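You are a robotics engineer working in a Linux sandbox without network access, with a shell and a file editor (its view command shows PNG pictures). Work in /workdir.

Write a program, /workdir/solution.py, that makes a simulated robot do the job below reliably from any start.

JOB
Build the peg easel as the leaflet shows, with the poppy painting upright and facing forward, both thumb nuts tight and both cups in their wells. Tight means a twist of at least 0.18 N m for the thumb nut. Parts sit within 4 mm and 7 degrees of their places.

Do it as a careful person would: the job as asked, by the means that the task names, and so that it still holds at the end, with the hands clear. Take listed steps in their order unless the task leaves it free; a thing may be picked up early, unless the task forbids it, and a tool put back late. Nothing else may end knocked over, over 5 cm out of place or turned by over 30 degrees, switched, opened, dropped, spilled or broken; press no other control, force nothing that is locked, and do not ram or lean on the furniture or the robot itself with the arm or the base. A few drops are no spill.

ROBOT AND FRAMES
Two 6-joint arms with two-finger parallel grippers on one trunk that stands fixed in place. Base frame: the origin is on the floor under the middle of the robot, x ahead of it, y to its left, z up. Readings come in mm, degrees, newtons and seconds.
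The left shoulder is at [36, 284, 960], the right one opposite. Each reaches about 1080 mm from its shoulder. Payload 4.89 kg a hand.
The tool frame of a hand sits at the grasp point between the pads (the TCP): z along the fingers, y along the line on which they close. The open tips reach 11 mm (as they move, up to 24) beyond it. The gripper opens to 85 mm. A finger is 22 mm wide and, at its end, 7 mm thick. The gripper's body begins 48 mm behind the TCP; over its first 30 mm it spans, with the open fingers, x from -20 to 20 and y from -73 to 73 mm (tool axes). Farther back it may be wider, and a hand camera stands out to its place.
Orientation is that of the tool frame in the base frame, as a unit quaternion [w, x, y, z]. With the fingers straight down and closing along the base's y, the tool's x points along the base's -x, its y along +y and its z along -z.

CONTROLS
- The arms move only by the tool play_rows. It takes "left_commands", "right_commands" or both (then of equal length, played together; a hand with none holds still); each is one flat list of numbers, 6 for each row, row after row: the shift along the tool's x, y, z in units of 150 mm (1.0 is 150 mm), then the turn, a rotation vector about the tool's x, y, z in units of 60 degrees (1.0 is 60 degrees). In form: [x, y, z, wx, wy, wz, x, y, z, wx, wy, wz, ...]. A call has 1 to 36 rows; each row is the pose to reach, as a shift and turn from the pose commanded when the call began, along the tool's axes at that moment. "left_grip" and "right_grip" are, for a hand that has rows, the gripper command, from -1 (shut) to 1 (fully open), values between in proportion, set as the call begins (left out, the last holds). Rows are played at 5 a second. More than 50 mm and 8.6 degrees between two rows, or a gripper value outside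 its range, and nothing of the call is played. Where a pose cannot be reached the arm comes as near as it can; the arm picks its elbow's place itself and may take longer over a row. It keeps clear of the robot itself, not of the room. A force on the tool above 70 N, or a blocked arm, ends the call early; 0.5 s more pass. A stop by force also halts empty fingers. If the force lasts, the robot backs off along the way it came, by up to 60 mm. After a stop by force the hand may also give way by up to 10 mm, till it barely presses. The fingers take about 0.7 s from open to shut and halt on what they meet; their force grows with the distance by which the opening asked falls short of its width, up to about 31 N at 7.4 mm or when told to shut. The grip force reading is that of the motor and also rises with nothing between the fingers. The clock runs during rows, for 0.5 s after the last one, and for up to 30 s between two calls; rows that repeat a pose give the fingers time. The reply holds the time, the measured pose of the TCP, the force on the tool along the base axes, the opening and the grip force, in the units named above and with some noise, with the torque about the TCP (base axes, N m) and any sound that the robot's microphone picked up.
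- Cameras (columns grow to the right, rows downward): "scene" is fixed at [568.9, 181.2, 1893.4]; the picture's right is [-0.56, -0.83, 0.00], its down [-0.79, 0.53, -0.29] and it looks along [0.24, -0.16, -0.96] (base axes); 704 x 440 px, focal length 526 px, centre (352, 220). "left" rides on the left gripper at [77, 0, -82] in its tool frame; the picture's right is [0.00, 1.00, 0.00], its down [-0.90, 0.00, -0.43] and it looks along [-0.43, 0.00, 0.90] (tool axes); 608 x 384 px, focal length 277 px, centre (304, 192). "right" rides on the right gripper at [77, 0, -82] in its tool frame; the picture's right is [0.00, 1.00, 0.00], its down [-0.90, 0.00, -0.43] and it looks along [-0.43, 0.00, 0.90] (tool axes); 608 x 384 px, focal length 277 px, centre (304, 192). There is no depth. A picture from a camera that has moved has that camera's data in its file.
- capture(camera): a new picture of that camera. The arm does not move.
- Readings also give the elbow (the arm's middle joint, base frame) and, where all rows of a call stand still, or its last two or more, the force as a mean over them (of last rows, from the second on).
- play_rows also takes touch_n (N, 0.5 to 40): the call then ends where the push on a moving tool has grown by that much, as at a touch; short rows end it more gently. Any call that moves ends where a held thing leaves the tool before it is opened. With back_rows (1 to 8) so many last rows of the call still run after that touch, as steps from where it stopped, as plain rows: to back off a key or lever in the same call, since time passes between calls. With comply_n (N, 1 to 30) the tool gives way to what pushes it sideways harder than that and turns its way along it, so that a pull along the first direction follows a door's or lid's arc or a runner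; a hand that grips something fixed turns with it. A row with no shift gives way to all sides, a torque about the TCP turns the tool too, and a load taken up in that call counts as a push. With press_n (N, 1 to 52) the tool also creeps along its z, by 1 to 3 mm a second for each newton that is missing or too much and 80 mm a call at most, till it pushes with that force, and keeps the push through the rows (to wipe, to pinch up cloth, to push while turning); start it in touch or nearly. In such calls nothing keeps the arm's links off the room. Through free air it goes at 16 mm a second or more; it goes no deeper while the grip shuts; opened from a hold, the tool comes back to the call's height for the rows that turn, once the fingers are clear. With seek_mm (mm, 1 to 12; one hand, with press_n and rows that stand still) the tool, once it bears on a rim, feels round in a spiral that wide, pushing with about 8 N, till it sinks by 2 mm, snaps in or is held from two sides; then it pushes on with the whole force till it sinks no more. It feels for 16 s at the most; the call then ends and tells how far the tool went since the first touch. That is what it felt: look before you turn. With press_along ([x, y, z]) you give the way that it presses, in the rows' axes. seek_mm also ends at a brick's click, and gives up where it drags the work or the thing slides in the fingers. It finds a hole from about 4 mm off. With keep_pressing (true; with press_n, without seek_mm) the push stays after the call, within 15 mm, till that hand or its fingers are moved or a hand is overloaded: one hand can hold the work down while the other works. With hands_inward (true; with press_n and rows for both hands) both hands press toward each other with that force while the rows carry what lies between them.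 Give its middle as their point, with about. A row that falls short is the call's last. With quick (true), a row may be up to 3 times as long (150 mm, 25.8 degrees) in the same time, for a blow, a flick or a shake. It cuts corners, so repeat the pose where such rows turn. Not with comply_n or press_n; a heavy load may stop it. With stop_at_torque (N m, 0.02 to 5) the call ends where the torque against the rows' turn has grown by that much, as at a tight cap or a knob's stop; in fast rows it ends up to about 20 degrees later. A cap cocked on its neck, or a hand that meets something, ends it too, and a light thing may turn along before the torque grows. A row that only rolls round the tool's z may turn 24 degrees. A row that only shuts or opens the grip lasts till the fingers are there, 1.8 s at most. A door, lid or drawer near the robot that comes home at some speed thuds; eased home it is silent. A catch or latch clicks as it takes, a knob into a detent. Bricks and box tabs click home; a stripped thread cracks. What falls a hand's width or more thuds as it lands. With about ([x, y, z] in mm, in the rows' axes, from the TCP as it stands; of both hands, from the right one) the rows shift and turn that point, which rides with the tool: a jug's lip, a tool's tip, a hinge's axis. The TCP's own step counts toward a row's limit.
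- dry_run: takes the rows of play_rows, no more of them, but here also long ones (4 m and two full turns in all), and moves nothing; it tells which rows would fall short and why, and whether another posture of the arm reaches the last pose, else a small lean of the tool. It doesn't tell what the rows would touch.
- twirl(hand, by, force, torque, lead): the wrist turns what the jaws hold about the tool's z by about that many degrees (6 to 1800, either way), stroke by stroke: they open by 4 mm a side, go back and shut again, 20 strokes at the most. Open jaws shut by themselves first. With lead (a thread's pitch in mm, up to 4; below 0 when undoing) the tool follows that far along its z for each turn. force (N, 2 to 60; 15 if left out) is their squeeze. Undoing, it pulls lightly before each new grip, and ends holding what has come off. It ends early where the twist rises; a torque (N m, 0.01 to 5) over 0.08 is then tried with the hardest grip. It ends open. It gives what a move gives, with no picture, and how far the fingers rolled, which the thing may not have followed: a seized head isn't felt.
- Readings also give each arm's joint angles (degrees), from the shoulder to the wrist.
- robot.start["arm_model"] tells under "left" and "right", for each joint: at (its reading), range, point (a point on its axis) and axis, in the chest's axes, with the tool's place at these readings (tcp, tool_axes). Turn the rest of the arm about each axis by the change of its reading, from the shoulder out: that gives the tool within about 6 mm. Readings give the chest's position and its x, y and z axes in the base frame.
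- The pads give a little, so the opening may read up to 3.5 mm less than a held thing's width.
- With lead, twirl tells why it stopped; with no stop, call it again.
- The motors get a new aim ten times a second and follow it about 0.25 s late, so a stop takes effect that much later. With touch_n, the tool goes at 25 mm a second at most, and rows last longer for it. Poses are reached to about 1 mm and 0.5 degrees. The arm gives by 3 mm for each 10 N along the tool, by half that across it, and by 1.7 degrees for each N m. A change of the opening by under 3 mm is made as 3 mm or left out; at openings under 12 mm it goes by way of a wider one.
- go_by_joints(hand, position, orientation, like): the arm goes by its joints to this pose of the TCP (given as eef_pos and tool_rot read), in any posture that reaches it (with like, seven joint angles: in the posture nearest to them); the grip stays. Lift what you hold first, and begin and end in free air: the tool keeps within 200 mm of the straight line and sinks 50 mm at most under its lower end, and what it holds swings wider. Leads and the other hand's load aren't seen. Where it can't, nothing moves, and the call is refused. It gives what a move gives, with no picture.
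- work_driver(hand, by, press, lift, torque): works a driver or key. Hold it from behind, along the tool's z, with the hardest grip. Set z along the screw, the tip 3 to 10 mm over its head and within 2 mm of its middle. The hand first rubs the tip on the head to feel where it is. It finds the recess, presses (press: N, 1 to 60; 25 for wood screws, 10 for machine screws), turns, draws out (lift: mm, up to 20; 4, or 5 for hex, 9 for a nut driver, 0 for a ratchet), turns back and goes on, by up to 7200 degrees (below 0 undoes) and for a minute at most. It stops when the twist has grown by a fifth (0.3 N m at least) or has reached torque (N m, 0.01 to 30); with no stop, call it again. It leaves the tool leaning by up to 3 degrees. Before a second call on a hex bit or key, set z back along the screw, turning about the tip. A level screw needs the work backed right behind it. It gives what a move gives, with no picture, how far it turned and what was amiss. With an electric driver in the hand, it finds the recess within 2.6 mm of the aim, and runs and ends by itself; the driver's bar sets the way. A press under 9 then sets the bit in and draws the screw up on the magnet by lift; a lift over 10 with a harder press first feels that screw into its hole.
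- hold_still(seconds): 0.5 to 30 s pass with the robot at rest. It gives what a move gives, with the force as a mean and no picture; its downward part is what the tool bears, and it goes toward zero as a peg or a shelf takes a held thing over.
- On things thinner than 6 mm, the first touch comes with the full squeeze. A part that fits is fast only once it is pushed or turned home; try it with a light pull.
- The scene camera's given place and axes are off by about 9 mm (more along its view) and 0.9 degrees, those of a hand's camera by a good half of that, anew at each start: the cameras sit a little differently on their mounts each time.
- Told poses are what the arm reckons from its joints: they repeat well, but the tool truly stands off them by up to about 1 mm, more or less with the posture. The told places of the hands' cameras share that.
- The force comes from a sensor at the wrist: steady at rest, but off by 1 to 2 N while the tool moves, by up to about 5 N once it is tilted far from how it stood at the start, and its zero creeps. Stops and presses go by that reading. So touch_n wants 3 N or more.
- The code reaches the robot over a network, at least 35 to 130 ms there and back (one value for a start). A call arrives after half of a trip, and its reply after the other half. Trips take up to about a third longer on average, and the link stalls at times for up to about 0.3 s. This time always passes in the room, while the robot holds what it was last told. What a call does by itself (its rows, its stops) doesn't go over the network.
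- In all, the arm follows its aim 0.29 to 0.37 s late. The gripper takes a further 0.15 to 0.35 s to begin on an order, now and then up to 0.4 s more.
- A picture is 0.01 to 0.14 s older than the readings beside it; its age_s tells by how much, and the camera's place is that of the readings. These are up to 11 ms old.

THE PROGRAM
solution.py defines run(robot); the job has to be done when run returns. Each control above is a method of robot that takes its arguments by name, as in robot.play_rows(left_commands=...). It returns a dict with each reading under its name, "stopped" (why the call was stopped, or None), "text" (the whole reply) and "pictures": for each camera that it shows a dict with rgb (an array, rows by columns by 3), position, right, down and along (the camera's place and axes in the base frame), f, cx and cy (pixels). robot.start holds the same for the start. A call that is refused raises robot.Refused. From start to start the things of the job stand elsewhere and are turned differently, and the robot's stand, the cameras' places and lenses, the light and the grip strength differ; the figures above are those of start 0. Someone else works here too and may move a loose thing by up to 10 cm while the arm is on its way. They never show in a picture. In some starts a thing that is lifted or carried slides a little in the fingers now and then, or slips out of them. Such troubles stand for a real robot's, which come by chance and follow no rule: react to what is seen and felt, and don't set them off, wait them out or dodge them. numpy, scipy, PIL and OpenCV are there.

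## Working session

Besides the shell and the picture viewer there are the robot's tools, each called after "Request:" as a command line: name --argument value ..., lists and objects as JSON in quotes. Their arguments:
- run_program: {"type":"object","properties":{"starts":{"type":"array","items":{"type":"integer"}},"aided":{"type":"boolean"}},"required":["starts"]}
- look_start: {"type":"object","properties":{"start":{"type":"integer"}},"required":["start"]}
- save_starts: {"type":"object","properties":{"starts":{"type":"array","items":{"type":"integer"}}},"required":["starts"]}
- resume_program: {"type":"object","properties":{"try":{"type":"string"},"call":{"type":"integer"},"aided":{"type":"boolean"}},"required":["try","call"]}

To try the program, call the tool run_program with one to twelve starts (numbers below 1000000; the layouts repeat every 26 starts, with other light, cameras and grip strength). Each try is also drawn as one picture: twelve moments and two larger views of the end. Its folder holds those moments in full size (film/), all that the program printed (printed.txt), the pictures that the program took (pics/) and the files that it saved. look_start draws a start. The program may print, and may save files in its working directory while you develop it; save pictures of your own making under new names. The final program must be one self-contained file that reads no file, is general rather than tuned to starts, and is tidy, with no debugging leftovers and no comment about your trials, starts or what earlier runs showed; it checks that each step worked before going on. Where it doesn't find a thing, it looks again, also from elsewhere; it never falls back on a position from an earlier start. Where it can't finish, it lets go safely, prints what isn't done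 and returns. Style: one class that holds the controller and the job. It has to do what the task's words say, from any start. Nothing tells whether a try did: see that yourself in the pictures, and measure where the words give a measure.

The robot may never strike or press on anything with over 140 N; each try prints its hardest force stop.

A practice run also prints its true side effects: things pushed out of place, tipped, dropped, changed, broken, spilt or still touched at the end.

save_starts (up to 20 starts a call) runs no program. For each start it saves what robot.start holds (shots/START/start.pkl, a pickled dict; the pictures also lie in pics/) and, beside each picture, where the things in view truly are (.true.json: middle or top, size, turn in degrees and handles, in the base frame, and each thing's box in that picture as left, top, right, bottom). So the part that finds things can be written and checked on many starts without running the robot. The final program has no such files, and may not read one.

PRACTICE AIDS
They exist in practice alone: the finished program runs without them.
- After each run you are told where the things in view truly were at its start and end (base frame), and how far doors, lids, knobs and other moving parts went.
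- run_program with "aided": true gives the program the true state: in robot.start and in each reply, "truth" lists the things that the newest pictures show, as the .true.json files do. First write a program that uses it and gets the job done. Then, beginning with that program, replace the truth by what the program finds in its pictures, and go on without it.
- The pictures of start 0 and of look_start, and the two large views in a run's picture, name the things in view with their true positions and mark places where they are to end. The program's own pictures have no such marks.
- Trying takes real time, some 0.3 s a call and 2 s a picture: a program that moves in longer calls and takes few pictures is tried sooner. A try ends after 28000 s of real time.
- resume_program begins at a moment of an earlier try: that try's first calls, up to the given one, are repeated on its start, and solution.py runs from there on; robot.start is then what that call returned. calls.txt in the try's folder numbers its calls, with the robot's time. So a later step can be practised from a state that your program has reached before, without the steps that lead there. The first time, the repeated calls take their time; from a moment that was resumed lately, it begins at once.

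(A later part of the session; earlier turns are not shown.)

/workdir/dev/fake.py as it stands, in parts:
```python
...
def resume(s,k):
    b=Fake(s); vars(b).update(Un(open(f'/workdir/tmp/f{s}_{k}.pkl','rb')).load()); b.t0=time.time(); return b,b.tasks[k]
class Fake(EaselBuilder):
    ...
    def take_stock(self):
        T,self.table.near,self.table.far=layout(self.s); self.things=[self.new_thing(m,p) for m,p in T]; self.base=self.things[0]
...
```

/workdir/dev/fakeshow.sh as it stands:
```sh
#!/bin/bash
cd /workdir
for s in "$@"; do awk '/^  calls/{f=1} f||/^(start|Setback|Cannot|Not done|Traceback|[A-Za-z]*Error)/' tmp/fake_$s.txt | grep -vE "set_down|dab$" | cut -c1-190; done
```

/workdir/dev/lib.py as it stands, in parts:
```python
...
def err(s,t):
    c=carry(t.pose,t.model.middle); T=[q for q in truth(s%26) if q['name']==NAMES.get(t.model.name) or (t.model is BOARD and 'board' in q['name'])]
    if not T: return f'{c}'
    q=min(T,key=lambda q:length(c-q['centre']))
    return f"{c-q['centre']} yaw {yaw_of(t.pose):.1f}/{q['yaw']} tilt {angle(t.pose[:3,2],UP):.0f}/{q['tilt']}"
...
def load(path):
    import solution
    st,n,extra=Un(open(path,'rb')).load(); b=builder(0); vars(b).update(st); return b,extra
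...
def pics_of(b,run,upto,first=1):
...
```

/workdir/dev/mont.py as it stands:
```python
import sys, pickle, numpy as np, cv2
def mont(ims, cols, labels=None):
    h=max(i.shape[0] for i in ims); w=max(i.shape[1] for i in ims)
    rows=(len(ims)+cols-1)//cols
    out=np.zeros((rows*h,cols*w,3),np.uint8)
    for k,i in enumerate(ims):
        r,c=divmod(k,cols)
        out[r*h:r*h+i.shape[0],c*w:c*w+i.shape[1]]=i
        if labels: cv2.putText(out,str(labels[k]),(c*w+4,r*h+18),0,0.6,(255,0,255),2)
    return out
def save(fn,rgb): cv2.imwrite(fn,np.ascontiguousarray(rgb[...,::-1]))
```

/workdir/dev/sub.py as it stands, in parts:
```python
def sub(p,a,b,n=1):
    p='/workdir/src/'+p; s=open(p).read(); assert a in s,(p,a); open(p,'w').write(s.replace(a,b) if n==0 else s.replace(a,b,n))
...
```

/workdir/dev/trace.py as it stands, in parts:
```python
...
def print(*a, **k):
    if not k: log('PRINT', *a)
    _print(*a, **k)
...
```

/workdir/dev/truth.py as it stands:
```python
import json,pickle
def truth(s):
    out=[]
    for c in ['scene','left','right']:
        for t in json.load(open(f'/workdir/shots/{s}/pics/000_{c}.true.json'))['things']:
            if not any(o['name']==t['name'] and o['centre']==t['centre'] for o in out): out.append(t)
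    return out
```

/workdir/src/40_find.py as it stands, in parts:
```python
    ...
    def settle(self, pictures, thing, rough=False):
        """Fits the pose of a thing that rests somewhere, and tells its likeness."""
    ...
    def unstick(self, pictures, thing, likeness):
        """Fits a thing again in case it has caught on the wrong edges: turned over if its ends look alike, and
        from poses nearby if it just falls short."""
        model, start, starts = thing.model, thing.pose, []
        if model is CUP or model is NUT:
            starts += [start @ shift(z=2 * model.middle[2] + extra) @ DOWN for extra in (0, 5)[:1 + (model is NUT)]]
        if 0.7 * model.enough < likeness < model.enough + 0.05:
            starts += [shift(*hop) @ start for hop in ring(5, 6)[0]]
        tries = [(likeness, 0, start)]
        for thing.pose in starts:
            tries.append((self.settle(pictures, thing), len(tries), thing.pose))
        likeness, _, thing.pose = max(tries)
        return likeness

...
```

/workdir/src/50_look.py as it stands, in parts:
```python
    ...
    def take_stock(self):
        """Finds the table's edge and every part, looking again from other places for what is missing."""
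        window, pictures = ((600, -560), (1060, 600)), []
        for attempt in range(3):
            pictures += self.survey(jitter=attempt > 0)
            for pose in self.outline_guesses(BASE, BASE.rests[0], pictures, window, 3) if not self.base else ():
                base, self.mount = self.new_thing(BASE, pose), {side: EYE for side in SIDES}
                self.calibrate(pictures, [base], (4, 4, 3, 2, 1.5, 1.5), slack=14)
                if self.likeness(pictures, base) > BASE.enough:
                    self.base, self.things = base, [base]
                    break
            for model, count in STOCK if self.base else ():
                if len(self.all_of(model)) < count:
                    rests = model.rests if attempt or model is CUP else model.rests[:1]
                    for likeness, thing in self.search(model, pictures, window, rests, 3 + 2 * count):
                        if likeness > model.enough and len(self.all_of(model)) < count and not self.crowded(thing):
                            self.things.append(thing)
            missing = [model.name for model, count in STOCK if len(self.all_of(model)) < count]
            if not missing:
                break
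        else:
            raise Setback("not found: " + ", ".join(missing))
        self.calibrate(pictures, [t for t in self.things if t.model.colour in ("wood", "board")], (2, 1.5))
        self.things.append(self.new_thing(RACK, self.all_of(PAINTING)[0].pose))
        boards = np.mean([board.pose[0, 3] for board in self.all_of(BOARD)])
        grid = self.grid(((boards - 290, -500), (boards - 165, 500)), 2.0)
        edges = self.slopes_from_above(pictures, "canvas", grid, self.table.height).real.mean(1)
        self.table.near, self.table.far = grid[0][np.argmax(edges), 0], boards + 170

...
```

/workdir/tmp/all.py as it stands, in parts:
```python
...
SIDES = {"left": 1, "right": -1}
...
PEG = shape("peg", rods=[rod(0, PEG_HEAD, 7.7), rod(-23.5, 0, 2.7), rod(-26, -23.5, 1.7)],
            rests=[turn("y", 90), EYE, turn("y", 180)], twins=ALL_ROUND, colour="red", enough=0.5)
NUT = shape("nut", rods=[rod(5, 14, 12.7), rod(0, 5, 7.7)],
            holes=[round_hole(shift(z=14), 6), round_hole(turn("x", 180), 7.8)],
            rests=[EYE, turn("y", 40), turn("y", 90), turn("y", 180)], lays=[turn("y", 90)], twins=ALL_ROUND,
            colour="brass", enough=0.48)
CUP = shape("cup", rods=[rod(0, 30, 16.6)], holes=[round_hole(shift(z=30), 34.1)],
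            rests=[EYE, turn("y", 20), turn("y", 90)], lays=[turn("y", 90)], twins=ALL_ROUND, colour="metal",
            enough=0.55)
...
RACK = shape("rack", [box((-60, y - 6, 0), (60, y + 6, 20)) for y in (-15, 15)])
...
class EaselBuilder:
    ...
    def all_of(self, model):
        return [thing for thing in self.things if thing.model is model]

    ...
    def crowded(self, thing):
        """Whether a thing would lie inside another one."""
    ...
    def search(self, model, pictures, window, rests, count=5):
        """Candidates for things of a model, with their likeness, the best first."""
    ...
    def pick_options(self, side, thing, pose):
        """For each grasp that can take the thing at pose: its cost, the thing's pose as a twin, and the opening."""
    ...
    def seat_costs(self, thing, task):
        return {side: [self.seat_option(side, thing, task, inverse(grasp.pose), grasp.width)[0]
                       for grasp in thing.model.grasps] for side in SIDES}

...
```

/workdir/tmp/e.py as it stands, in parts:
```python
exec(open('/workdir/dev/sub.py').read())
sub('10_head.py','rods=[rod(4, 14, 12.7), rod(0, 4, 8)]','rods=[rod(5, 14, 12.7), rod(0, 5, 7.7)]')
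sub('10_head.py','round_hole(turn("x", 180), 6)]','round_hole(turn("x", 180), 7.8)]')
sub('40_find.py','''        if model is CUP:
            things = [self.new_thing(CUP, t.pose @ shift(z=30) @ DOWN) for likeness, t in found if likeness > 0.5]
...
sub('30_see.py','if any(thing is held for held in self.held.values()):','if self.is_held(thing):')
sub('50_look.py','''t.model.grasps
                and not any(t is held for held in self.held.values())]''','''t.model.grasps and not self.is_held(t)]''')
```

```bash
cd /workdir; ls -la tmp/fake_*.txt | head -30; dev/fakeshow.sh 0 1 2 3 4; tail -5 tmp/fake_5.txt; cat dev/fake1.sh; cat dev/fake.py; cat dev/drops.py; ls runs | tail -40
```

```text
-rw-r--r-- 1 agent agent 2643 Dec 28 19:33 tmp/fake_0.txt
-rw-r--r-- 1 agent agent 3489 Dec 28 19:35 tmp/fake_1.txt
-rw-r--r-- 1 agent agent 1480 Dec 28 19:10 tmp/fake_10.txt
-rw-r--r-- 1 agent agent 1304 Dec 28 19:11 tmp/fake_11.txt
-rw-r--r-- 1 agent agent 1294 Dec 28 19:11 tmp/fake_12.txt
-rw-r--r-- 1 agent agent 1302 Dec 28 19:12 tmp/fake_13.txt
-rw-r--r-- 1 agent agent 2785 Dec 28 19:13 tmp/fake_14.txt
-rw-r--r-- 1 agent agent 1477 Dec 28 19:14 tmp/fake_15.txt
-rw-r--r-- 1 agent agent 2884 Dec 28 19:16 tmp/fake_16.txt
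-rw-r--r-- 1 agent agent 1300 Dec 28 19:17 tmp/fake_17.txt
-rw-r--r-- 1 agent agent 1299 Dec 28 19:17 tmp/fake_18.txt
-rw-r--r-- 1 agent agent 1527 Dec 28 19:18 tmp/fake_19.txt
-rw-r--r-- 1 agent agent 2863 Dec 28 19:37 tmp/fake_2.txt
-rw-r--r-- 1 agent agent 1465 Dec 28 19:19 tmp/fake_20.txt
-rw-r--r-- 1 agent agent 1301 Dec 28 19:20 tmp/fake_21.txt
-rw-r--r-- 1 agent agent 1827 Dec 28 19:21 tmp/fake_22.txt
-rw-r--r-- 1 agent agent 2501 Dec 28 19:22 tmp/fake_23.txt
-rw-r--r-- 1 agent agent 1304 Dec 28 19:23 tmp/fake_24.txt
-rw-r--r-- 1 agent agent 1305 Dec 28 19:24 tmp/fake_25.txt
-rw-r--r-- 1 agent agent 2506 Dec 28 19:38 tmp/fake_3.txt
-rw-r--r-- 1 agent agent 9576 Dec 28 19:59 tmp/fake_4.txt
-rw-r--r-- 1 agent agent 2354 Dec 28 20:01 tmp/fake_5.txt
-rw-r--r-- 1 agent agent 1470 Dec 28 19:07 tmp/fake_6.txt
-rw-r--r-- 1 agent agent 1469 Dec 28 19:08 tmp/fake_7.txt
-rw-r--r-- 1 agent agent 1305 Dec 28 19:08 tmp/fake_8.txt
-rw-r--r-- 1 agent agent 1469 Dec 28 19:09 tmp/fake_9.txt
start 0
  calls 700 pics 188 rows 4520 84s 
     grasp left nut 3.7 open 40 z [-0.42  0.   -0.91] DETOUR 3
start 1
  calls 740 pics 196 rows 4891 104s 
     grasp left peg 9.3 open 19.4 z [-0.94  0.    0.34] DETOUR 3 
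     grasp left peg 6.8 open 58 z [ 0.  1. -0.] DETOUR 3 
start 2
  calls 727 pics 190 rows 4784 99s 
     grasp left peg 6.7 open 58 z [ 0.  1. -0.] DETOUR 3 
start 3
  calls 684 pics 184 rows 4560 91s
start 4
Setback: the nut cannot be brought into a fit grasp.
Setback: the nut cannot be brought into a fit grasp.
Setback: the nut cannot be brought into a fit grasp.
Setback: the nut cannot be brought into a fit grasp.
Setback: the nut cannot be brought into a fit grasp.
Setback: the nut cannot be brought into a fit grasp.
Setback: the nut cannot be brought into a fit grasp.
Setback: the nut cannot be brought into a fit grasp.
Cannot go on: too many setbacks.
Not done: nut, nut, cup, cup
  calls 1627 pics 428 rows 9602 1221s 
     grasp left nut 4.4 open 40 z [-0.71  0.    0.71] DETOUR 3 
     grasp left nut 4.4 open 40 z [-0.71  0.    0.71] DETOUR 3 
     grasp left nut 4.3 open 40 z [-0.82  0.   -0.57] DETOUR 3 
     grasp left nut 4.3 open 40 z [-0.71  0.    0.71] DETOUR 3 
     grasp left nut 4.3 open 40 z [-0.82  0.   -0.57] DETOUR 3 
     grasp left nut 4.3 open 40 z [-0.71  0.    0.71] DETOUR 3 
     !RECOVER 
     grasp left nut 4.3 open 40 z [-0.82  0.   -0.57] DETOUR 3
  [459 129s] !HIT left -1.5 409.7 (np.float64(-9.1), 'table', 0, array([11., 13., 24.]), np.float64(0.0)) set_down
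  [469 132s] grasp left nut 4.5 open 40 z [-0.82  0.   -0.57] DETOUR 3
  [493 169s] grasp left nut 5.3 open 40 z [-0.71  0.    0.71] DETOUR 3
  [506 169s] !HIT left -1.5 409.7 (np.float64(-9.1), 'table', 0, array([11., 13., 24.]), np.float64(0.0)) set_down
  [516 172s] grasp left nut 4.5 open 40 z [-0.82  0.   -0.57] DETOUR 3
#!/bin/bash
cd /workdir; export OMP_NUM_THREADS=1 OPENBLAS_NUM_THREADS=1
for s in "$@"; do python3 dev/fake.py $s > tmp/fake_$s.txt 2>&1; done
# kinematic stand-in: no vision, no physics; checks row limits, reach and clearance of everything that is played
exec(open('/workdir/dev/lib.py').read())
def layout(s):
    T=truth(s%26); g=lambda n:[t for t in T if n in t['name'] and 'board' not in t['name']]
    at=lambda m,t,R: shift(*t['centre'])@turn('z',t['yaw'])@R@shift(*-m.middle)
    out=[(BASE,shift(*g('base')[0]['centre'][:2],740)@turn('z',g('base')[0]['yaw']))]
    u=max(g('easel upright'),key=lambda t:t['centre'][1]); L=shift(*u['centre'][:2],740)@turn('z',u['yaw']+90)@shift(-3,40)
    p=g('poppy')[0]; R=shift(*p['centre'][:2],740)@turn('z',p['yaw']+180)@shift(0,95)
    out+=[(BOARD,L),(BOARD,R),(BLOCK,L@shift(80,90,6)),(PAINTING,at(PAINTING,p,EYE)),(RACK,at(PAINTING,p,EYE))]
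    out+=[(UPRIGHT,at(UPRIGHT,t,turn('x',-90))) for t in g('easel upright')]
    def edge_tilt(t):
        c=np.array(t['centre']); best=None
        for B in (L,R):
            q=carry(inverse(B),c)
            for k,h in ((0,150),(1,130)):
                d=abs(abs(q[k])-h)+max(abs(q[1-k])-280+h,0)
                if best is None or d<best[0]: best=(d,B[:3,k]*np.sign(q[k]))
        return spin(np.cross(UP,best[1])*t['tilt'])
    for m,n in ((LEDGE,'ledge'),(HOLDER,'holder'),(RAIL,'rail'),(CUP,'cup')):
        out+=[(m,shift(*t['centre'])@edge_tilt(t)@turn('z',t['yaw'])@shift(*-m.middle)) for t in g(n)]
    out+=[(PEG,at(PEG,t,turn('x',t['tilt']))) for t in g('peg')]+[(NUT,at(NUT,t,turn('x',t['tilt']))) for t in g('nut')]
    x=(L[0,3]+R[0,3])/2
    return out,min((610,660,710),key=lambda n:abs(n+200-x)),x+170
class Pk(pickle.Pickler):
    def persistent_id(self,o): return next((m.name for m in MODELS.values() if m is o),None)
def resume(s,k):
    b=Fake(s); vars(b).update(Un(open(f'/workdir/tmp/f{s}_{k}.pkl','rb')).load()); b.t0=time.time(); return b,b.tasks[k]
class Fake(EaselBuilder):
    verbose=True; views=None
    def __init__(self,s):
        super().__init__(types.SimpleNamespace(start=pickle.load(open(f'/workdir/shots/{s%26}/start.pkl','rb'))))
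        self.s=s; self.n=self.pics=self.rows=0; self.notes=[]; self.w=0; self.true_aim=dict(self.aim); self.t0=time.time(); self.target=None; self.off=0; self.hi=0
    def note(self,*a):
        self.notes.append(' '.join(map(str,a)))
        if self.verbose: print(f'  [{self.n} {time.time()-self.t0:.0f}s]',*a,flush=True)
    def take_stock(self):
        T,self.table.near,self.table.far=layout(self.s); self.things=[self.new_thing(m,p) for m,p in T]; self.base=self.things[0]
    def call(self,control,**a):
        self.n+=1; reply={'stopped':None,'text':''}
        if control=='twirl':
            for t in self.all_of(NUT):
                if t.seat is not None: t.seat=t.meant
            self.put(a['hand'],self.aim[a['hand']]@shift(z=0)); return {'stopped':'twist','fingers rolled':10}
        for side in SIDES:
            if side+'_commands' in a:
                rows=np.reshape(a[side+'_commands'],(-1,6))*[150,150,150,60,60,60]; poses=[self.true_aim[side]]+[self.true_aim[side]@twist(r) for r in rows]; self.rows+=len(rows)
                st=np.array([apart(p,q) for p,q in zip(poses,poses[1:])]).max(0); rolls=np.abs(rows[:,[0,1,3,4]]).max()==0
                if st[0]>50 or st[1]>(24 if rolls else 8.6): self.note('!ROW',st)
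                if 'stop_at_torque' in a:
                    self.strokes=getattr(self,'strokes',0)+1
                    if self.strokes%7==0: reply['stopped']='torque'
                j,sp=self.solve_joints(side,poses[1:])
                if sp.min()<-3: self.note('!REACH',side,sp.min().round(),j[np.argmin(sp)].round(),poses[-1][:3,3])
                if side+'_grip' in a: self.reading[side+'_finger_gap']=(a[side+'_grip']+1)*42.5 or self.w
                h=self.held[side]; other=self.other_arm(side); skip=[self.target,getattr(self,'nut',None)]+(self.family(h) if h else [])
                for p in poses[1:]:
                    B=self.body(side,p,self.gap(side)); r=self.room(B,skip); o=self.between(self.body(side,p,self.gap(side),self.load(side)),other)
                    if r<-1 or o<0: self.note('!HIT',side,round(r,1),round(o,1),why(self,side,[p,p],self.gap(side),skip),sys._getframe(3).f_code.co_name); break
                    if h:
                        c=carry(p@h.grip,h.model.middle); self.off+=c[0]<self.table.near+10; self.hi+=1
                self.put(side,poses[-1])
        for side,thing in self.held.items():
            if thing: thing.pose=self.tool(side)@thing.grip
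        return reply
    def put(self,side,p):
        self.true_aim[side]=p; self.reading[side+'_eef_pos']=p[:3,3]; self.reading[side+'_tool_rot']=np.roll(Rotation.from_matrix(p[:3,:3]).as_quat(),1)
    def capture(self,side):
        self.n+=1; self.pics+=1; o=OTHER[side]
        return Record(side=side,rgb=np.zeros((384,608,3),np.uint8),f=277,gap=self.gap(side),layers={},centre=np.array([304,192.]),told=self.aim[side]@LENS,error=EYE,tools=dict(self.aim),other=self.body(o,self.aim[o],self.gap(o)))
    def fit(self,*a,**k): pass
    def likeness(self,*a): return .9
    def agreement(self,*a,**k): return .9,100
    def fit_seat(self,*a): return .9
    def fit_grip(self,*a): return .9
    def grasp(self,t,plan,pics):
        self.w=plan.grasp.width; self.target=t
        self.note('grasp',plan.side,t.model.name,round(plan.cost,1),'open',plan.opening,'z',plan.grasp.pose[:3,2],'DETOUR'*hasattr(plan,'place'),len(pics)); super().grasp(t,plan,pics)
    def push_home(self,task): self.w=0; self.target=task.part; super().push_home(task)
    def tighten(self,task,pictures):
        self.w=54; self.target=self.all_of(LEDGE)[0]; self.nut=task.part; super().tighten(task,pictures); self.nut=None
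    def choose_hands(self,task):
        p=super().choose_hands(task); self.note('hands',p.side,'end',p.end,'cost',round(p.cost,1),'z',p.grasp.pose[:3,2],'x',p.grasp.pose[:3,0]); return p
    def advance(self,side,task,height,force,step=3):
        super().advance(side,task,max(height,self.stop_short(task,self.held[side].grip,self.held[side].width)),force,step)
    def watch(self,side,task,earlier=()):
        r=super().watch(side,task,earlier)
        if not r: self.note('?no watch',task.model.name)
        return r
    def observe(self,side,earlier=(),afresh=True):
        P=super().observe(side,earlier,afresh); task=self.now
        m=np.vstack([carry(self.held[side].pose,ring(15,8)[0]+q-d*UP) for q in task.mouths for d in task.depths])
        if self.views is not None and afresh: self.views.append([render(self,p) for p in P[:2]])
        self.seen.append([f"{self.in_sight(p,m).mean():.1f}@{length(p.told[:3,3]-m.mean(0)):.0f}" for p in P if p.side!=side]); return P
    def install(self,task):
        self.now=task; self.seen=[]; self.snap(); n,p,r=self.n,self.pics,self.rows; self.off=self.hi=0; super().install(task)
        self.note('done',task.model.name,'calls',self.n-n,'pics',self.pics-p,'rows',self.rows-r,'held',self.hi,'off',self.off,self.seen[:3])
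    def snap(self):
        k=sum(t.done for t in self.tasks)
        with open(f'/workdir/tmp/f{self.s}_{k}.pkl','wb') as f: Pk(f).dump({k:v for k,v in vars(self).items() if k not in('robot','views')})
    def route(self,side,goal,*a,**k):
        t=time.time(); r=super().route(side,goal,*a,**k)
        if time.time()-t>2.5: self.note('?slow route',side,r is not None,f'{time.time()-t:.0f}s',self.aim[side][:3,3].round(),goal[:3,3].round(),goal[:3,2],sys._getframe(1).f_code.co_name,[round(self.free_room(side,p,self.other_arm(side))) for p in (self.aim[side],goal)])
        return r
    def recover(self,*a,**k): self.note('!RECOVER'); super().recover(*a,**k)
    def move_base(self,*a): super().move_base(*a); self.note('base at',self.base.pose[:2,3],round(yaw_of(self.base.pose)),'near',self.table.near)
def render(b,p,scale=1):
    o=np.full((384,608,3),255,np.uint8); o[b.layer(p,'fingers')>0]=90
    u,d=project(p,p.told,p.other[:,:3])
    for (x,y),z,r in zip(u,d,p.other[:,3]):
        if z>r+5 and abs(x)<3000 and abs(y)<3000: cv2.circle(o,(int(x),int(y)),int(r*p.f/z),(170,170,220),1)
    for t in b.things:
        pose=b.pose_in(p,t); P=carry(pose,outline(t.model,carry(inverse(pose),p.told[:3,3]),p.f)[0]); P=P[b.in_sight(p,P,t)]
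        for x,y in project(p,p.told,P)[0]: cv2.circle(o,(int(x),int(y)),1,(255,0,0) if any(t is h for h in b.held.values()) else (0,0,0),-1)
    return o
if __name__=='__main__':
    S=[int(a) for a in sys.argv[1:]]
    for s in S:
        b=Fake(s); b.verbose=len(S)==1; print('start',s); b.run()
        print('  calls',b.n,'pics',b.pics,'rows',b.rows,f'{time.time()-b.t0:.0f}s',*['\n     '+n for n in b.notes if n[0] in '!?' or 'DETOUR' in n][:12],flush=True)
import sys; A=sys.argv[1:]; sys.argv=['x']; __name__='x'
exec(open('/workdir/dev/fake.py').read())
# drops.py start task rest count : the part of that task lies anywhere near, in that rest
s,k,r,n=map(int,A); rng=np.random.default_rng(s+k+r)
for i in range(n):
    b,task=resume(s,k); b.verbose=False; b.snap=lambda:0; b.notes=[]; b.n=0
    ts=[t for t in b.loose() if t.model is task.model]; t=ts[0]
    for o in ts[1:]: b.things=[x for x in b.things if x is not o]
    P=b.free_places(t,t.model.rests[r]); t.pose=P[rng.integers(len(P))]; t.pose=shift(*t.pose[:3,3])@turn('z',rng.uniform(-8,8))@shift(*-t.pose[:3,3])@t.pose
    d=f'{t.model.name} rest {r} at {b.middle(t).round()} z {t.pose[:3,2].round(1)} x {t.pose[:3,0].round(1)}'
    try: b.install(task); res='ok'
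    except Setback as e: res='FAIL '+str(e)
    print(d,res,'detours',sum('DETOUR' in x for x in b.notes),f'{time.time()-b.t0:.0f}s',[x[:60] for x in b.notes if x[0]=='!'][:2],flush=True)
012_start0
013_start0
014_start0
015_start0
016_start0
017_start0
017_start3
018_start0
019_start0
020_start0
021_start0
022_start0
023_start0
024_start0
025_start0
026_start0
027_start1
027_start2
027_start3
027_start4
027_start5
027_start6
027_start7
027_start8
028_start10
028_start11
028_start12
028_start13
028_start14
028_start15
028_start16
028_start17
028_start18
028_start19
028_start20
028_start9
029_start15
030_start13
031_start13
032_start17
```

```bash
cd /workdir; pkill -f fake1.sh; pkill -f fake.py; grep -v HIT tmp/fake_4.txt | head -50; echo; tail -22 tmp/fake_5.txt; python3 - <<'E'
import sys; sys.path.insert(0,'dev')
from truth import truth
for s in range(26):
    print(s,[(t['name'][:9],t['tilt']) for t in truth(s) if t['tilt']>3])
E
```

```text
start 4
  [6 1s] grasp left base 3.1 open 62 z [ 0.  0. -1.]  2
  [25 2s] base at [778.    -1.77] -90 near 660
  [32 3s] grasp left upright 2.0 open 34 z [ 0.    0.95 -0.31]  2
  [63 5s] done upright calls 38 pics 13 rows 203 held 51 off 0 [['0.8@182'], ['0.6@191', '1.0@191'], ['0.0@198']]
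  [69 6s] grasp left upright 2.0 open 34 z [ 0.    0.95 -0.31]  2
  [104 13s] done upright calls 41 pics 13 rows 230 held 55 off 0 [['0.8@295'], ['0.8@306', '0.8@306'], ['0.0@309']]
  [110 19s] grasp left peg 4.5 open 30 z [-0.82  0.   -0.57]  3
  [159 23s] done peg calls 55 pics 18 rows 351 held 56 off 0 [['1.0@189'], ['1.0@191', '1.0@191'], ['0.2@193']]
  [168 29s] grasp left peg 6.0 open 30 z [-0.91  0.   -0.42]  3
  [223 33s] done peg calls 64 pics 18 rows 389 held 67 off 0 [['0.9@187'], ['1.0@191', '1.0@191'], ['0.2@199']]
  [231 34s] grasp left base 6.2 open 62 z [-0.5   0.   -0.87]  2
  [254 36s] base at [778.    26.23] 92 near 660
  [266 39s] grasp right ledge 2.3 open 68 z [ 0.5   0.   -0.87]  2
  [303 42s] done ledge calls 44 pics 13 rows 311 held 104 off 0 [['1.0@224'], ['0.5@222', '0.8@222'], ['0.5@225']]
  [309 43s] grasp right painting 1.2 open 30 z [ 0.  0. -1.]  2
  [344 47s] done painting calls 41 pics 13 rows 232 held 47 off 0 [['0.5@214'], ['0.2@222', '0.8@222'], ['0.2@227']]
  [350 48s] grasp right holder 1.5 open 68 z [ 0.  0. -1.]  2
  [385 51s] done holder calls 41 pics 13 rows 216 held 54 off 0 [['0.9@224'], ['0.3@222', '0.8@222'], ['0.3@224']]
  [390 52s] grasp left rail 2.0 open 38 z [ 0.  0. -1.]  2
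  [422 53s] done rail calls 37 pics 13 rows 206 held 51 off 0 [['1.0@221'], ['0.7@222', '1.0@222'], ['0.6@224']]
  [431 89s] grasp left nut 4.4 open 40 z [-0.71  0.    0.71] DETOUR 3
  [455 127s] grasp left nut 4.4 open 40 z [-0.71  0.    0.71] DETOUR 3
  [477 131s] grasp left nut 4.3 open 40 z [-0.82  0.   -0.57] DETOUR 3
  [500 171s] grasp left nut 4.3 open 40 z [-0.71  0.    0.71] DETOUR 3
  [523 174s] grasp left nut 4.3 open 40 z [-0.82  0.   -0.57] DETOUR 3
  [546 214s] grasp left nut 4.3 open 40 z [-0.71  0.    0.71] DETOUR 3
Setback: the nut cannot be brought into a fit grasp.
  [561 214s] !RECOVER
  [583 222s] grasp left nut 4.3 open 40 z [-0.82  0.   -0.57] DETOUR 3
  [606 261s] grasp left nut 4.3 open 40 z [-0.71  0.    0.71] DETOUR 3
  [629 264s] grasp left nut 4.3 open 40 z [-0.82  0.   -0.57] DETOUR 3
  [652 302s] grasp left nut 4.3 open 40 z [-0.71  0.    0.71] DETOUR 3
  [675 305s] grasp left nut 4.3 open 40 z [-0.82  0.   -0.57] DETOUR 3
  [698 344s] grasp left nut 4.3 open 40 z [-0.71  0.    0.71] DETOUR 3
Setback: the nut cannot be brought into a fit grasp.
  [713 344s] !RECOVER
  [733 352s] grasp left nut 5.2 open 40 z [-0.71  0.   -0.71] DETOUR 3
  [756 399s] grasp left nut 5.0 open 40 z [-0.71  0.    0.71] DETOUR 3
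  [779 402s] grasp left nut 4.6 open 40 z [-0.71  0.   -0.71] DETOUR 3
  [803 443s] grasp left nut 5.3 open 40 z [-0.71  0.    0.71] DETOUR 3
  [826 446s] grasp left nut 4.8 open 40 z [-0.71  0.   -0.71] DETOUR 3
  [849 489s] grasp left nut 4.6 open 40 z [-0.71  0.    0.71] DETOUR 3
Setback: the nut cannot be brought into a fit grasp.
  [864 489s] !RECOVER
  [884 495s] grasp left nut 5.5 open 40 z [-0.82  0.   -0.57] DETOUR 3
  [908 537s] grasp left nut 4.6 open 40 z [-0.71  0.    0.71] DETOUR 3
  [931 540s] grasp left nut 6.0 open 40 z [-0.71  0.   -0.71] DETOUR 3
  [954 583s] grasp left nut 5.9 open 40 z [-0.71  0.    0.71] DETOUR 3
  [977 587s] grasp left nut 5.0 open 40 z [-0.71  0.   -0.71] DETOUR 3

  [245 36s] base at [728.   -60.57] 81 near 610
  [255 37s] grasp right ledge 1.7 open 68 z [ 0.5   0.   -0.87]  2
  [291 40s] done ledge calls 41 pics 13 rows 288 held 106 off 0 [['1.0@276'], ['0.5@222', '0.8@277'], ['0.5@224']]
  [297 41s] grasp right painting 1.1 open 30 z [ 0.  0. -1.]  2
  [335 44s] done painting calls 44 pics 13 rows 272 held 47 off 0 [['0.5@217'], ['0.2@222', '0.8@222'], ['0.2@227']]
  [341 45s] grasp right holder 1.7 open 68 z [ 0.  0. -1.]  2
  [375 47s] done holder calls 40 pics 13 rows 215 held 54 off 0 [['0.9@226'], ['0.3@222', '0.8@222'], ['0.3@224']]
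  [380 49s] grasp left rail 1.7 open 38 z [ 0.  0. -1.]  2
  [416 51s] done rail calls 41 pics 13 rows 222 held 53 off 0 [['1.0@220'], ['0.6@222', '1.0@222'], ['0.6@224']]
  [423 91s] grasp left nut 5.4 open 40 z [-0.71  0.    0.71] DETOUR 3
  [437 91s] !HIT left -1.5 351.1 (np.float64(-9.1), 'table', 0, array([-11.,  13.,  24.]), np.float64(0.0)) set_down
  [446 129s] grasp left nut 5.4 open 40 z [-0.71  0.    0.71] DETOUR 3
  [459 129s] !HIT left -1.5 409.7 (np.float64(-9.1), 'table', 0, array([11., 13., 24.]), np.float64(0.0)) set_down
  [469 132s] grasp left nut 4.5 open 40 z [-0.82  0.   -0.57] DETOUR 3
  [493 169s] grasp left nut 5.3 open 40 z [-0.71  0.    0.71] DETOUR 3
  [506 169s] !HIT left -1.5 409.7 (np.float64(-9.1), 'table', 0, array([11., 13., 24.]), np.float64(0.0)) set_down
  [516 172s] grasp left nut 4.5 open 40 z [-0.82  0.   -0.57] DETOUR 3
  [540 208s] grasp left nut 5.3 open 40 z [-0.71  0.    0.71] DETOUR 3
  [553 208s] !HIT left -1.5 409.7 (np.float64(-9.1), 'table', 0, array([11., 13., 24.]), np.float64(0.0)) set_down
Setback: the nut cannot be brought into a fit grasp.
  [555 208s] !RECOVER
  [574 213s] grasp left nut 4.5 open 40 z [-0.82  0.   -0.57] DETOUR 3
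0 [('easel upr', 90), ('dipper cu', 21), ('easel upr', 90), ('easel peg', 90), ('dipper cu', 19)]
1 [('easel upr', 90), ('easel peg', 92), ('dipper cu', 24), ('easel upr', 90), ('easel peg', 90), ('dipper cu', 24)]
2 [('easel upr', 90), ('easel peg', 90), ('easel upr', 90), ('easel peg', 90), ('dipper cu', 21)]
3 [('easel upr', 90), ('easel peg', 90), ('easel upr', 90), ('easel peg', 90)]
4 [('easel upr', 90), ('easel peg', 90), ('dipper cu', 21), ('easel upr', 90), ('easel peg', 90), ('dipper cu', 15)]
5 [('easel upr', 90), ('easel upr', 90), ('easel peg', 92)]
6 [('easel upr', 90), ('easel peg', 93), ('dipper cu', 15), ('easel upr', 90), ('thumb nut', 90)]
7 [('easel upr', 90), ('easel peg', 90), ('easel upr', 90), ('thumb nut', 49)]
8 [('easel upr', 90), ('easel upr', 90), ('easel peg', 90), ('thumb nut', 48)]
9 [('easel upr', 90), ('easel upr', 90), ('easel peg', 90), ('head rail', 11)]
10 [('easel upr', 90), ('easel peg', 90), ('easel upr', 90), ('thumb nut', 30)]
11 [('easel upr', 90), ('easel peg', 90), ('easel upr', 90), ('easel peg', 90), ('thumb nut', 27)]
12 [('easel upr', 90), ('easel peg', 90), ('easel upr', 90), ('easel peg', 90), ('thumb nut', 42)]
13 [('easel upr', 90), ('easel peg', 90), ('dipper cu', 16), ('easel upr', 90), ('easel peg', 90)]
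14 [('easel upr', 90), ('easel upr', 90), ('top canva', 7), ('thumb nut', 50)]
15 [('easel upr', 90), ('easel peg', 90), ('dipper cu', 21), ('easel upr', 90), ('dipper cu', 18), ('thumb nut', 4)]
16 [('easel upr', 90), ('easel upr', 90), ('dipper cu', 21)]
17 [('easel upr', 90), ('easel peg', 90), ('easel upr', 90), ('easel peg', 90)]
18 [('easel upr', 90), ('easel peg', 90), ('easel upr', 90), ('easel peg', 90)]
19 [('easel upr', 90), ('easel peg', 90), ('dipper cu', 18), ('easel upr', 90), ('easel peg', 90), ('dipper cu', 15), ('thumb nut', 4)]
20 [('easel upr', 90), ('easel upr', 90), ('easel peg', 90), ('dipper cu', 17), ('thumb nut', 30)]
21 [('easel upr', 90), ('easel peg', 90), ('dipper cu', 15), ('easel upr', 90), ('easel peg', 90), ('dipper cu', 18)]
22 [('easel upr', 90), ('dipper cu', 20), ('easel upr', 90), ('easel peg', 96)]
23 [('easel upr', 90), ('easel upr', 90), ('dipper cu', 20)]
24 [('easel upr', 90), ('easel peg', 90), ('easel upr', 90), ('easel peg', 90), ('thumb nut', 45)]
25 [('easel upr', 90), ('easel peg', 90), ('easel upr', 90), ('easel peg', 90), ('thumb nut', 48)]
```

```bash
cd /workdir; export OMP_NUM_THREADS=1 OPENBLAS_NUM_THREADS=1; cat > tmp/q.py <<'E'
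import sys; sys.argv=['x']; __name__='x'
exec(open('/workdir/dev/fake.py').read())
print([t for t in truth(4) if 'nut' in t['name']])
b=Fake(4); b.take_stock()
for t in b.all_of(NUT): print(t.pose)
b,task=resume(4,8)
for t in b.all_of(NUT): print(t.pose)
t=b.all_of(NUT)[0]
c=b.seat_costs(t,task); print(c)
for t in b.all_of(NUT):
  for s in SIDES: print(s,{k:round(v[0],1) for k,v in b.pick_options(s,t,t.pose).items()})
E
python3 tmp/q.py
```

```text
[{'name': 'thumb nut', 'centre': [840.0, 411.0, 753.0], 'size': [26.0, 26.0, 14.0], 'yaw': -64.0, 'tilt': 0, 'foot_top_z': [746.0, 760.0], 'box': [256, 329, 268, 342]}, {'name': 'thumb nut', 'centre': [722.0, 374.0, 753.0], 'size': [26.0, 26.0, 14.0], 'yaw': 92.0, 'tilt': 0, 'foot_top_z': [746.0, 760.0], 'box': [311, 342, 324, 355]}]
[[  0.44   0.9    0.   840.  ]
 [ -0.9    0.44   0.   411.  ]
 [  0.     0.     1.   746.  ]
 [  0.     0.     0.     1.  ]]
[[ -0.03  -1.     0.   722.  ]
 [  1.    -0.03   0.   374.  ]
 [  0.     0.     1.   746.  ]
 [  0.     0.     0.     1.  ]]
[[ -0.    -0.     1.   748.  ]
 [  0.    -1.     0.   450.  ]
 [  1.     0.     0.   752.27]
 [  0.     0.     0.     1.  ]]
[[ -0.     0.71   0.71 795.05]
 [ -0.    -0.71   0.71 355.05]
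 [  1.     0.     0.   758.27]
 [  0.     0.     0.     1.  ]]
{'left': [np.float64(1.4957761862313204), np.float64(1.9394979089795483), inf, inf, inf, inf, inf, inf, inf, inf, inf, inf, inf, inf], 'right': [np.float64(2.0196651537161587), np.float64(1.8003503563625671), inf, inf, inf, inf, inf, inf, inf, inf, inf, inf, inf, inf]}
left {2: np.float64(4.7), 3: np.float64(3.4), 10: np.float64(5.6), 11: np.float64(5.8), 12: np.float64(5.6), 13: np.float64(4.0)}
right {}
left {2: np.float64(3.5), 3: np.float64(4.1), 10: np.float64(3.2), 11: np.float64(5.1), 12: np.float64(5.1), 13: np.float64(3.9)}
right {}
```

```bash
cd /workdir; export OMP_NUM_THREADS=1 OPENBLAS_NUM_THREADS=1; cat dev/sub.py; python3 - <<'E'
exec(open('dev/sub.py').read())
sub('40_find.py',"tries.append((self.settle(pictures, thing), len(tries), thing.pose))","tries.append((self.settle(pictures, thing), -len(tries), thing.pose))")
sub('50_look.py',"rests = model.rests if attempt or model is CUP else model.rests[:1]","rests = model.rests if attempt else model.rests[:1]")
E
rm tmp/fake_*.txt; nohup dev/fake1.sh $(seq 4 25) >/dev/null 2>&1 &
cd /workdir; ls runs/027_start1 | head -20; ls runs/028_start9 | head; ls runs/027_start1/pics | head -20; cat dev/t_survey.py
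```

```text
def sub(p,a,b,n=1):
    p='/workdir/src/'+p; s=open(p).read(); assert a in s,(p,a); open(p,'w').write(s.replace(a,b) if n==0 else s.replace(a,b,n))
def swap(p,start,end,new):
    p='/workdir/src/'+p; s=open(p).read(); a=s.index(start); b=s.index(end,a+1) if end else len(s); open(p,'w').write(s[:a]+new+s[b:])
c0027_move.pkl
c0027_stock.pkl
c0049_install.pkl
c0095_install.pkl
c0170_install.pkl
c0269_install.pkl
c0379_move.pkl
c0420_install.pkl
c0486_install.pkl
c0533_install.pkl
c0577_install.pkl
c0625_install.pkl
c0725_install.pkl
c0843_install.pkl
c0888_install.pkl
calls.txt
film
film.png
log.txt
o0031_inspect_base.jpg
c0030_move.pkl
c0030_stock.pkl
c0094_drop.pkl
c0135_drop.pkl
c0178_drop.pkl
c0212_drop.pkl
c0315_drop.pkl
c0348_drop.pkl
c0381_drop.pkl
c0432_drop.pkl
000_left.json
000_left.png
000_right.json
000_right.png
000_scene.json
000_scene.png
004_left.json
004_left.png
006_left.json
006_left.png
009_left.json
009_left.png
011_left.json
011_left.png
014_left.json
014_left.png
016_left.json
016_left.png
020_right.json
020_right.png

def run(robot):
    import pickle
    b=EaselBuilder(robot); pics=[]
    for side,s in SIDES.items():
        b.park('left' if side=='right' else 'right')
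        for (x,y),d,yaw,pitch in VIEWS:
            T=b.view_pose([x,y*s,750],d,yaw*s,pitch); b.travel(side,T); b.play(side,[T]); p=b.capture(side); p.aim=T; pics.append(p)
    pickle.dump(pics,open('survey.pkl','wb'))
VIEWS=[((800,440),330,-10,8),((840,280),300,-80,5),((830,40),320,-70,-12),((810,60),320,0,0),((820,90),290,100,8),((800,300),320,70,12)]
```

```bash
cd /workdir; export OMP_NUM_THREADS=1 OPENBLAS_NUM_THREADS=1; cat > tmp/surv.py <<'E'
exec(open('/workdir/dev/lib.py').read())
for run in sorted(glob.glob('/workdir/runs/02[78]_start*'),key=lambda r:int(r.split('start')[1])):
    s=int(run.split('start')[1]); f=glob.glob(run+'/c*_stock.pkl')
    if len(sys.argv)>1 and str(s) not in sys.argv[1:]: continue
    if not f: print(s,'no stock'); continue
    n=int(f[0].split('/')[-1][1:5]); b,_=load(f[0]); P=pics_of(b,run.split('/')[-1],n)[:12]
    b.things=[t for t in b.things if not t.model.round and t.model is not RACK]
    print('start',s,len(P),flush=True)
    for model in (CUP,NUT,PEG):
        t0=time.time(); out=[]
        for l,t in b.search(model,P,((600,-560),(1060,600)),model.rests[:1],7):
            if l>0.35 and not b.crowded(t):
                ok=l>model.enough and len(b.all_of(model))<2
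                out.append(f"{'+' if ok else '-'}{l:.2f} {err(s,t).split(' yaw')[0]} tilt {err(s,t).split('tilt ')[-1]}")
                if ok: b.things.append(t)
        print('  ',model.name,f'{time.time()-t0:.0f}s',' | '.join(out[:4]),flush=True)
E
timeout 570 python3 tmp/surv.py
```

```text
start 1 9
   cup 5s +0.85 [-1.29 -1.48  0.02] tilt 23/24
   nut 2s +0.91 [ 0.28 -1.49 -0.91] tilt 2/0 | +0.68 [-1.73 -2.33 -0.57] tilt 38/0
   peg 2s +0.78 [ 0.05 -1.16 -1.29] tilt 91/92 | +0.76 [ 0.25 -1.06 -1.57] tilt 89/90
start 2 9
   cup 4s +0.81 [-0.86  0.03  0.61] tilt 1/0 | +0.80 [-1.18 -0.74  1.89] tilt 19/21
   nut 3s +0.86 [-0.62 -0.12  0.11] tilt 1/0 | +0.86 [-0.59 -0.37  0.26] tilt 6/0
   peg 2s +0.81 [-0.39  0.22 -0.28] tilt 90/90 | +0.75 [-0.84 -0.22  0.41] tilt 90/90
start 3 9
   cup 7s +0.88 [-0.33  0.03 -0.56] tilt 1/0 | +0.85 [-1.05 -0.98 -0.04] tilt 1/0 | -0.47 [ 338.6  -143.     -4.69] tilt 90/0 | -0.45 [ 339.38 -142.8    -4.77] tilt 81/0
   nut 4s +0.86 [ 0.32 -0.86 -0.87] tilt 2/0 | +0.85 [-1.07 -1.43 -1.06] tilt 5/0
   peg 2s +0.82 [-0.64 -0.9  -0.67] tilt 90/90 | +0.82 [-0.22 -0.45 -0.45] tilt 90/90
start 4 9
   cup 3s +0.82 [-0.57  1.38  0.32] tilt 21/21 | +0.78 [-0.67 -0.24  1.77] tilt 15/15 | -0.45 [-47.52 217.58  14.95] tilt 66/21 | -0.44 [-44.86 222.45  19.71] tilt 72/21
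   nut 2s +0.88 [ 0.98  0.77 -0.96] tilt 1/0 | +0.83 [-0.45  1.3  -1.05] tilt 4/0
   peg 1s +0.84 [ 0.25  1.45 -0.39] tilt 89/90 | +0.72 [ 0.1   1.98 -1.18] tilt 84/90
start 5 9
   cup 6s +0.86 [-0.69  0.46  0.88] tilt 1/0 | +0.85 [-0.06 -0.16  0.19] tilt 1/0
   nut 3s +0.78 [-0.99  0.44  0.11] tilt 1/0 | +0.75 [ 0.93 -0.35  1.09] tilt 20/0
   peg 2s +0.77 [-0.82  1.    0.09] tilt 93/92 | +0.76 [-0.9   1.07  0.01] tilt 1/0 | -0.59 [-0.97  0.6  25.87] tilt 178/0 | -0.53 [-4.81 -3.79 24.52] tilt 157/0
start 6 10
   cup 5s +0.83 [0.62 0.23 0.5 ] tilt 1/0 | +0.80 [ 0.35 -0.53  0.9 ] tilt 14/15 | -0.42 [220.37 324.58  24.83] tilt 79/15 | -0.38 [ 49.24 319.97  28.  ] tilt 61/15
   nut 3s +0.89 [ 0.56 -0.59  0.24] tilt 1/0 | +0.58 [-0.78  1.4  -0.5 ] tilt 81/90
   peg 2s +0.78 [ 0.92 -1.23  0.16] tilt 93/93 | +0.73 [ 0.55 -0.15  1.04] tilt 3/0 | -0.60 [-0.37 -0.8  26.24] tilt 177/0
start 7 9
   cup 7s +0.80 [ 1.25 -0.03 -0.07] tilt 1/0 | +0.78 [1.33 0.18 1.16] tilt 1/0 | -0.48 [ -54.6  -377.88   26.49] tilt 85/0 | -0.48 [ -57.09 -378.7    26.1 ] tilt 80/0
   nut 2s +0.89 [ 1.62  0.23 -0.1 ] tilt 3/0 | +0.77 [ 0.79 -0.09  0.56] tilt 51/49
   peg 2s +0.78 [ 1.33 -0.1   0.16] tilt 91/90 | +0.74 [1.18 0.19 0.91] tilt 1/0
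start 8 12
   cup 8s +0.87 [0.02 0.01 0.3 ] tilt 1/0 | +0.85 [-0.21 -0.53  0.16] tilt 2/0
   nut 4s +0.84 [-0.2  -0.47 -0.34] tilt 1/0 | +0.84 [-0.88 -0.64 -0.23] tilt 49/48
   peg 3s +0.83 [-0.53 -0.19 -0.01] tilt 89/90
start 9 9
   cup 6s +0.86 [-0.98  0.23  0.8 ] tilt 0/0 | +0.86 [-0.31  0.9  -0.33] tilt 1/0 | -0.37 [-99.01  10.97  -3.23] tilt 59/0
   nut 3s +0.89 [-0.88  0.67 -0.16] tilt 2/0 | +0.83 [-0.45  0.23 -0.  ] tilt 13/0
   peg 2s +0.81 [-1.44  0.95 -0.09] tilt 1/0 | +0.81 [-0.92  0.36  0.71] tilt 92/90 | -0.63 [-1.69  0.77 25.78] tilt 179/0
start 10 9
   cup 5s +0.86 [-0.54 -0.41  0.16] tilt 2/0 | +0.84 [-0.61 -0.56  0.87] tilt 1/0 | -0.43 [ -70.25 -219.22   -1.98] tilt 53/0 | -0.42 [174.4  355.88  20.63] tilt 104/0
   nut 3s +0.86 [-0.43 -0.86  0.75] tilt 31/30
   peg 2s +0.82 [-0.14 -0.46 -0.24] tilt 90/90 | +0.73 [-0.61 -0.19 -0.16] tilt 1/0 | -0.60 [-0.99 -0.91 25.99] tilt 177/0 | -0.58 [-2.9  -4.15 25.97] tilt 165/0
start 11 9
   cup 6s +0.91 [-0.63  0.76 -0.3 ] tilt 0/0 | +0.84 [-1.26 -0.71  1.14] tilt 1/0
   nut 3s +0.86 [-0.42 -0.89 -1.5 ] tilt 34/27 | +0.80 [-1.27 -0.79  0.88] tilt 0/0
   peg 2s +0.78 [-1.29 -0.31  1.42] tilt 89/90 | +0.74 [-1.02 -0.49  0.13] tilt 89/90
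start 12 9
   cup 5s +0.85 [0.43 0.72 0.62] tilt 0/0 | +0.78 [-0.9   0.48  0.33] tilt 0/0 | -0.47 [-0.78 -0.82 41.23] tilt 144/0
   nut 3s +0.84 [-0.16  0.73  0.29] tilt 1/0 | +0.79 [-0.05 -0.02  0.62] tilt 43/42 | -0.50 [  72.51 -774.51    7.88] tilt 127/42 | -0.48 [  73.96 -776.89    3.23] tilt 85/42
   peg 2s +0.82 [0.14 0.03 0.39] tilt 92/90 | +0.80 [0.26 1.14 0.8 ] tilt 89/90
start 13 9
   cup 5s +0.86 [-0.26  0.59  0.05] tilt 0/0 | +0.85 [-0.53  0.31 -0.14] tilt 16/16 | -0.45 [  36.37 -396.63   22.89] tilt 72/0 | -0.45 [  25.25 -398.67   21.1 ] tilt 69/0
   nut 3s +0.89 [-0.22  0.42  0.  ] tilt 2/0 | +0.84 [-1.54  0.64  0.44] tilt 7/0
   peg 2s +0.84 [-0.42  0.55  0.31] tilt 90/90 | +0.80 [-0.7   0.26 -1.82] tilt 84/90
start 14 9
   cup 7s +0.84 [-2.38 -0.45  1.14] tilt 1/0 | +0.82 [-1.61 -0.81  0.8 ] tilt 0/0 | -0.46 [101.1  340.45  22.31] tilt 94/0 | -0.46 [100.68 339.83  22.36] tilt 96/0
   nut 3s +0.83 [-2.5  -0.5   0.95] tilt 52/50 | +0.82 [-3.44 -1.7   1.78] tilt 15/3
   peg 2s +0.70 [-2.52 -0.27  1.08] tilt 1/0 | +0.70 [-2.39 -0.66  1.75] tilt 0/0 | -0.56 [-2.2  -0.97 27.45] tilt 178/0 | -0.55 [-2.71 -0.83 27.78] tilt 178/0
start 15 9
   cup 5s +0.80 [ 0.31 -0.26  0.18] tilt 20/21 | +0.70 [-10.16   0.78  23.6 ] tilt 50/18 | -0.41 [ 427.07 -126.43   -1.72] tilt 71/21
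   nut 3s +0.89 [ 1.07 -0.6   0.14] tilt 5/4 | +0.81 [ 1.02 -0.79 -0.59] tilt 3/0
   peg 2s +0.76 [ 1.06 -0.31 -0.32] tilt 1/0 | +0.75 [ 0.34 -0.94 -0.28] tilt 89/90 | -0.56 [ 0.19 -0.21 25.48] tilt 177/0
start 16 12
   cup 6s +0.83 [-0.14  0.15 -0.35] tilt 1/0 | +0.80 [-1.41  0.41  1.29] tilt 21/21
   nut 2s +0.88 [-0.09 -0.01 -0.94] tilt 2/0 | +0.74 [-1.01 -1.2  -0.61] tilt 40/0
   peg 2s +0.76 [ 0.11  0.25 -1.35] tilt 1/0 | +0.73 [ 0.02  0.3  -1.17] tilt 1/0 | -0.56 [-0.07  0.19 24.56] tilt 179/0 | -0.54 [ 0.77  1.   24.28] tilt 176/0
start 17 9
   cup 5s +0.84 [-0.69 -0.39  0.31] tilt 0/0 | +0.80 [-0.73  0.23  0.58] tilt 0/0
   nut 3s +0.84 [-0.14 -0.46 -0.41] tilt 6/0 | +0.81 [-1.4  -0.26 -1.19] tilt 15/0
   peg 2s +0.83 [-0.67 -0.46  0.16] tilt 90/90 | +0.82 [-0.66 -0.21 -0.35] tilt 90/90
start 18 9
   cup 7s +0.87 [-0.17 -0.09  0.92] tilt 1/0 | +0.82 [-0.04 -0.01  0.81] tilt 0/0 | -0.47 [-0.79 -0.56 45.83] tilt 140/0
   nut 4s +0.91 [ 0.02 -0.5   0.23] tilt 3/0 | +0.86 [-0.37 -0.67  0.54] tilt 5/0
   peg 2s +0.81 [-0.21 -0.32  0.11] tilt 90/90 | +0.80 [-0.27 -0.35  0.39] tilt 89/90
start 19 9
   cup 6s +0.84 [-0.88  1.06 -0.24] tilt 17/18 | +0.77 [-1.24  0.54  0.9 ] tilt 14/15 | -0.49 [ 374.96 -195.57   -3.96] tilt 89/18 | -0.36 [ -7.86 355.33  25.18] tilt 64/18
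   nut 3s +0.91 [ 0.06  0.81 -0.32] tilt 2/0 | +0.81 [-0.11  1.04  0.54] tilt 8/4
   peg 2s +0.87 [-0.46  1.13 -0.12] tilt 90/90 | +0.82 [0.05 0.98 0.2 ] tilt 88/90
start 20 12
   cup 7s +0.82 [0.67 1.44 1.25] tilt 2/0 | +0.74 [-0.85  1.6  -0.38] tilt 16/17 | -0.44 [ 311.33 -198.97   -6.04] tilt 84/0 | -0.44 [ 308.75 -199.28   -3.7 ] tilt 95/0
   nut 3s +0.82 [-0.94  1.28  1.13] tilt 34/30 | +0.64 [3.74 3.68 1.8 ] tilt 83/0
   peg 4s +0.81 [0.52 1.63 0.31] tilt 89/90 | +0.72 [0.52 1.99 0.87] tilt 2/0 | -0.54 [-0.86  0.13 27.97] tilt 173/0 | -0.50 [ 0.87 -5.92 16.88] tilt 125/0
```

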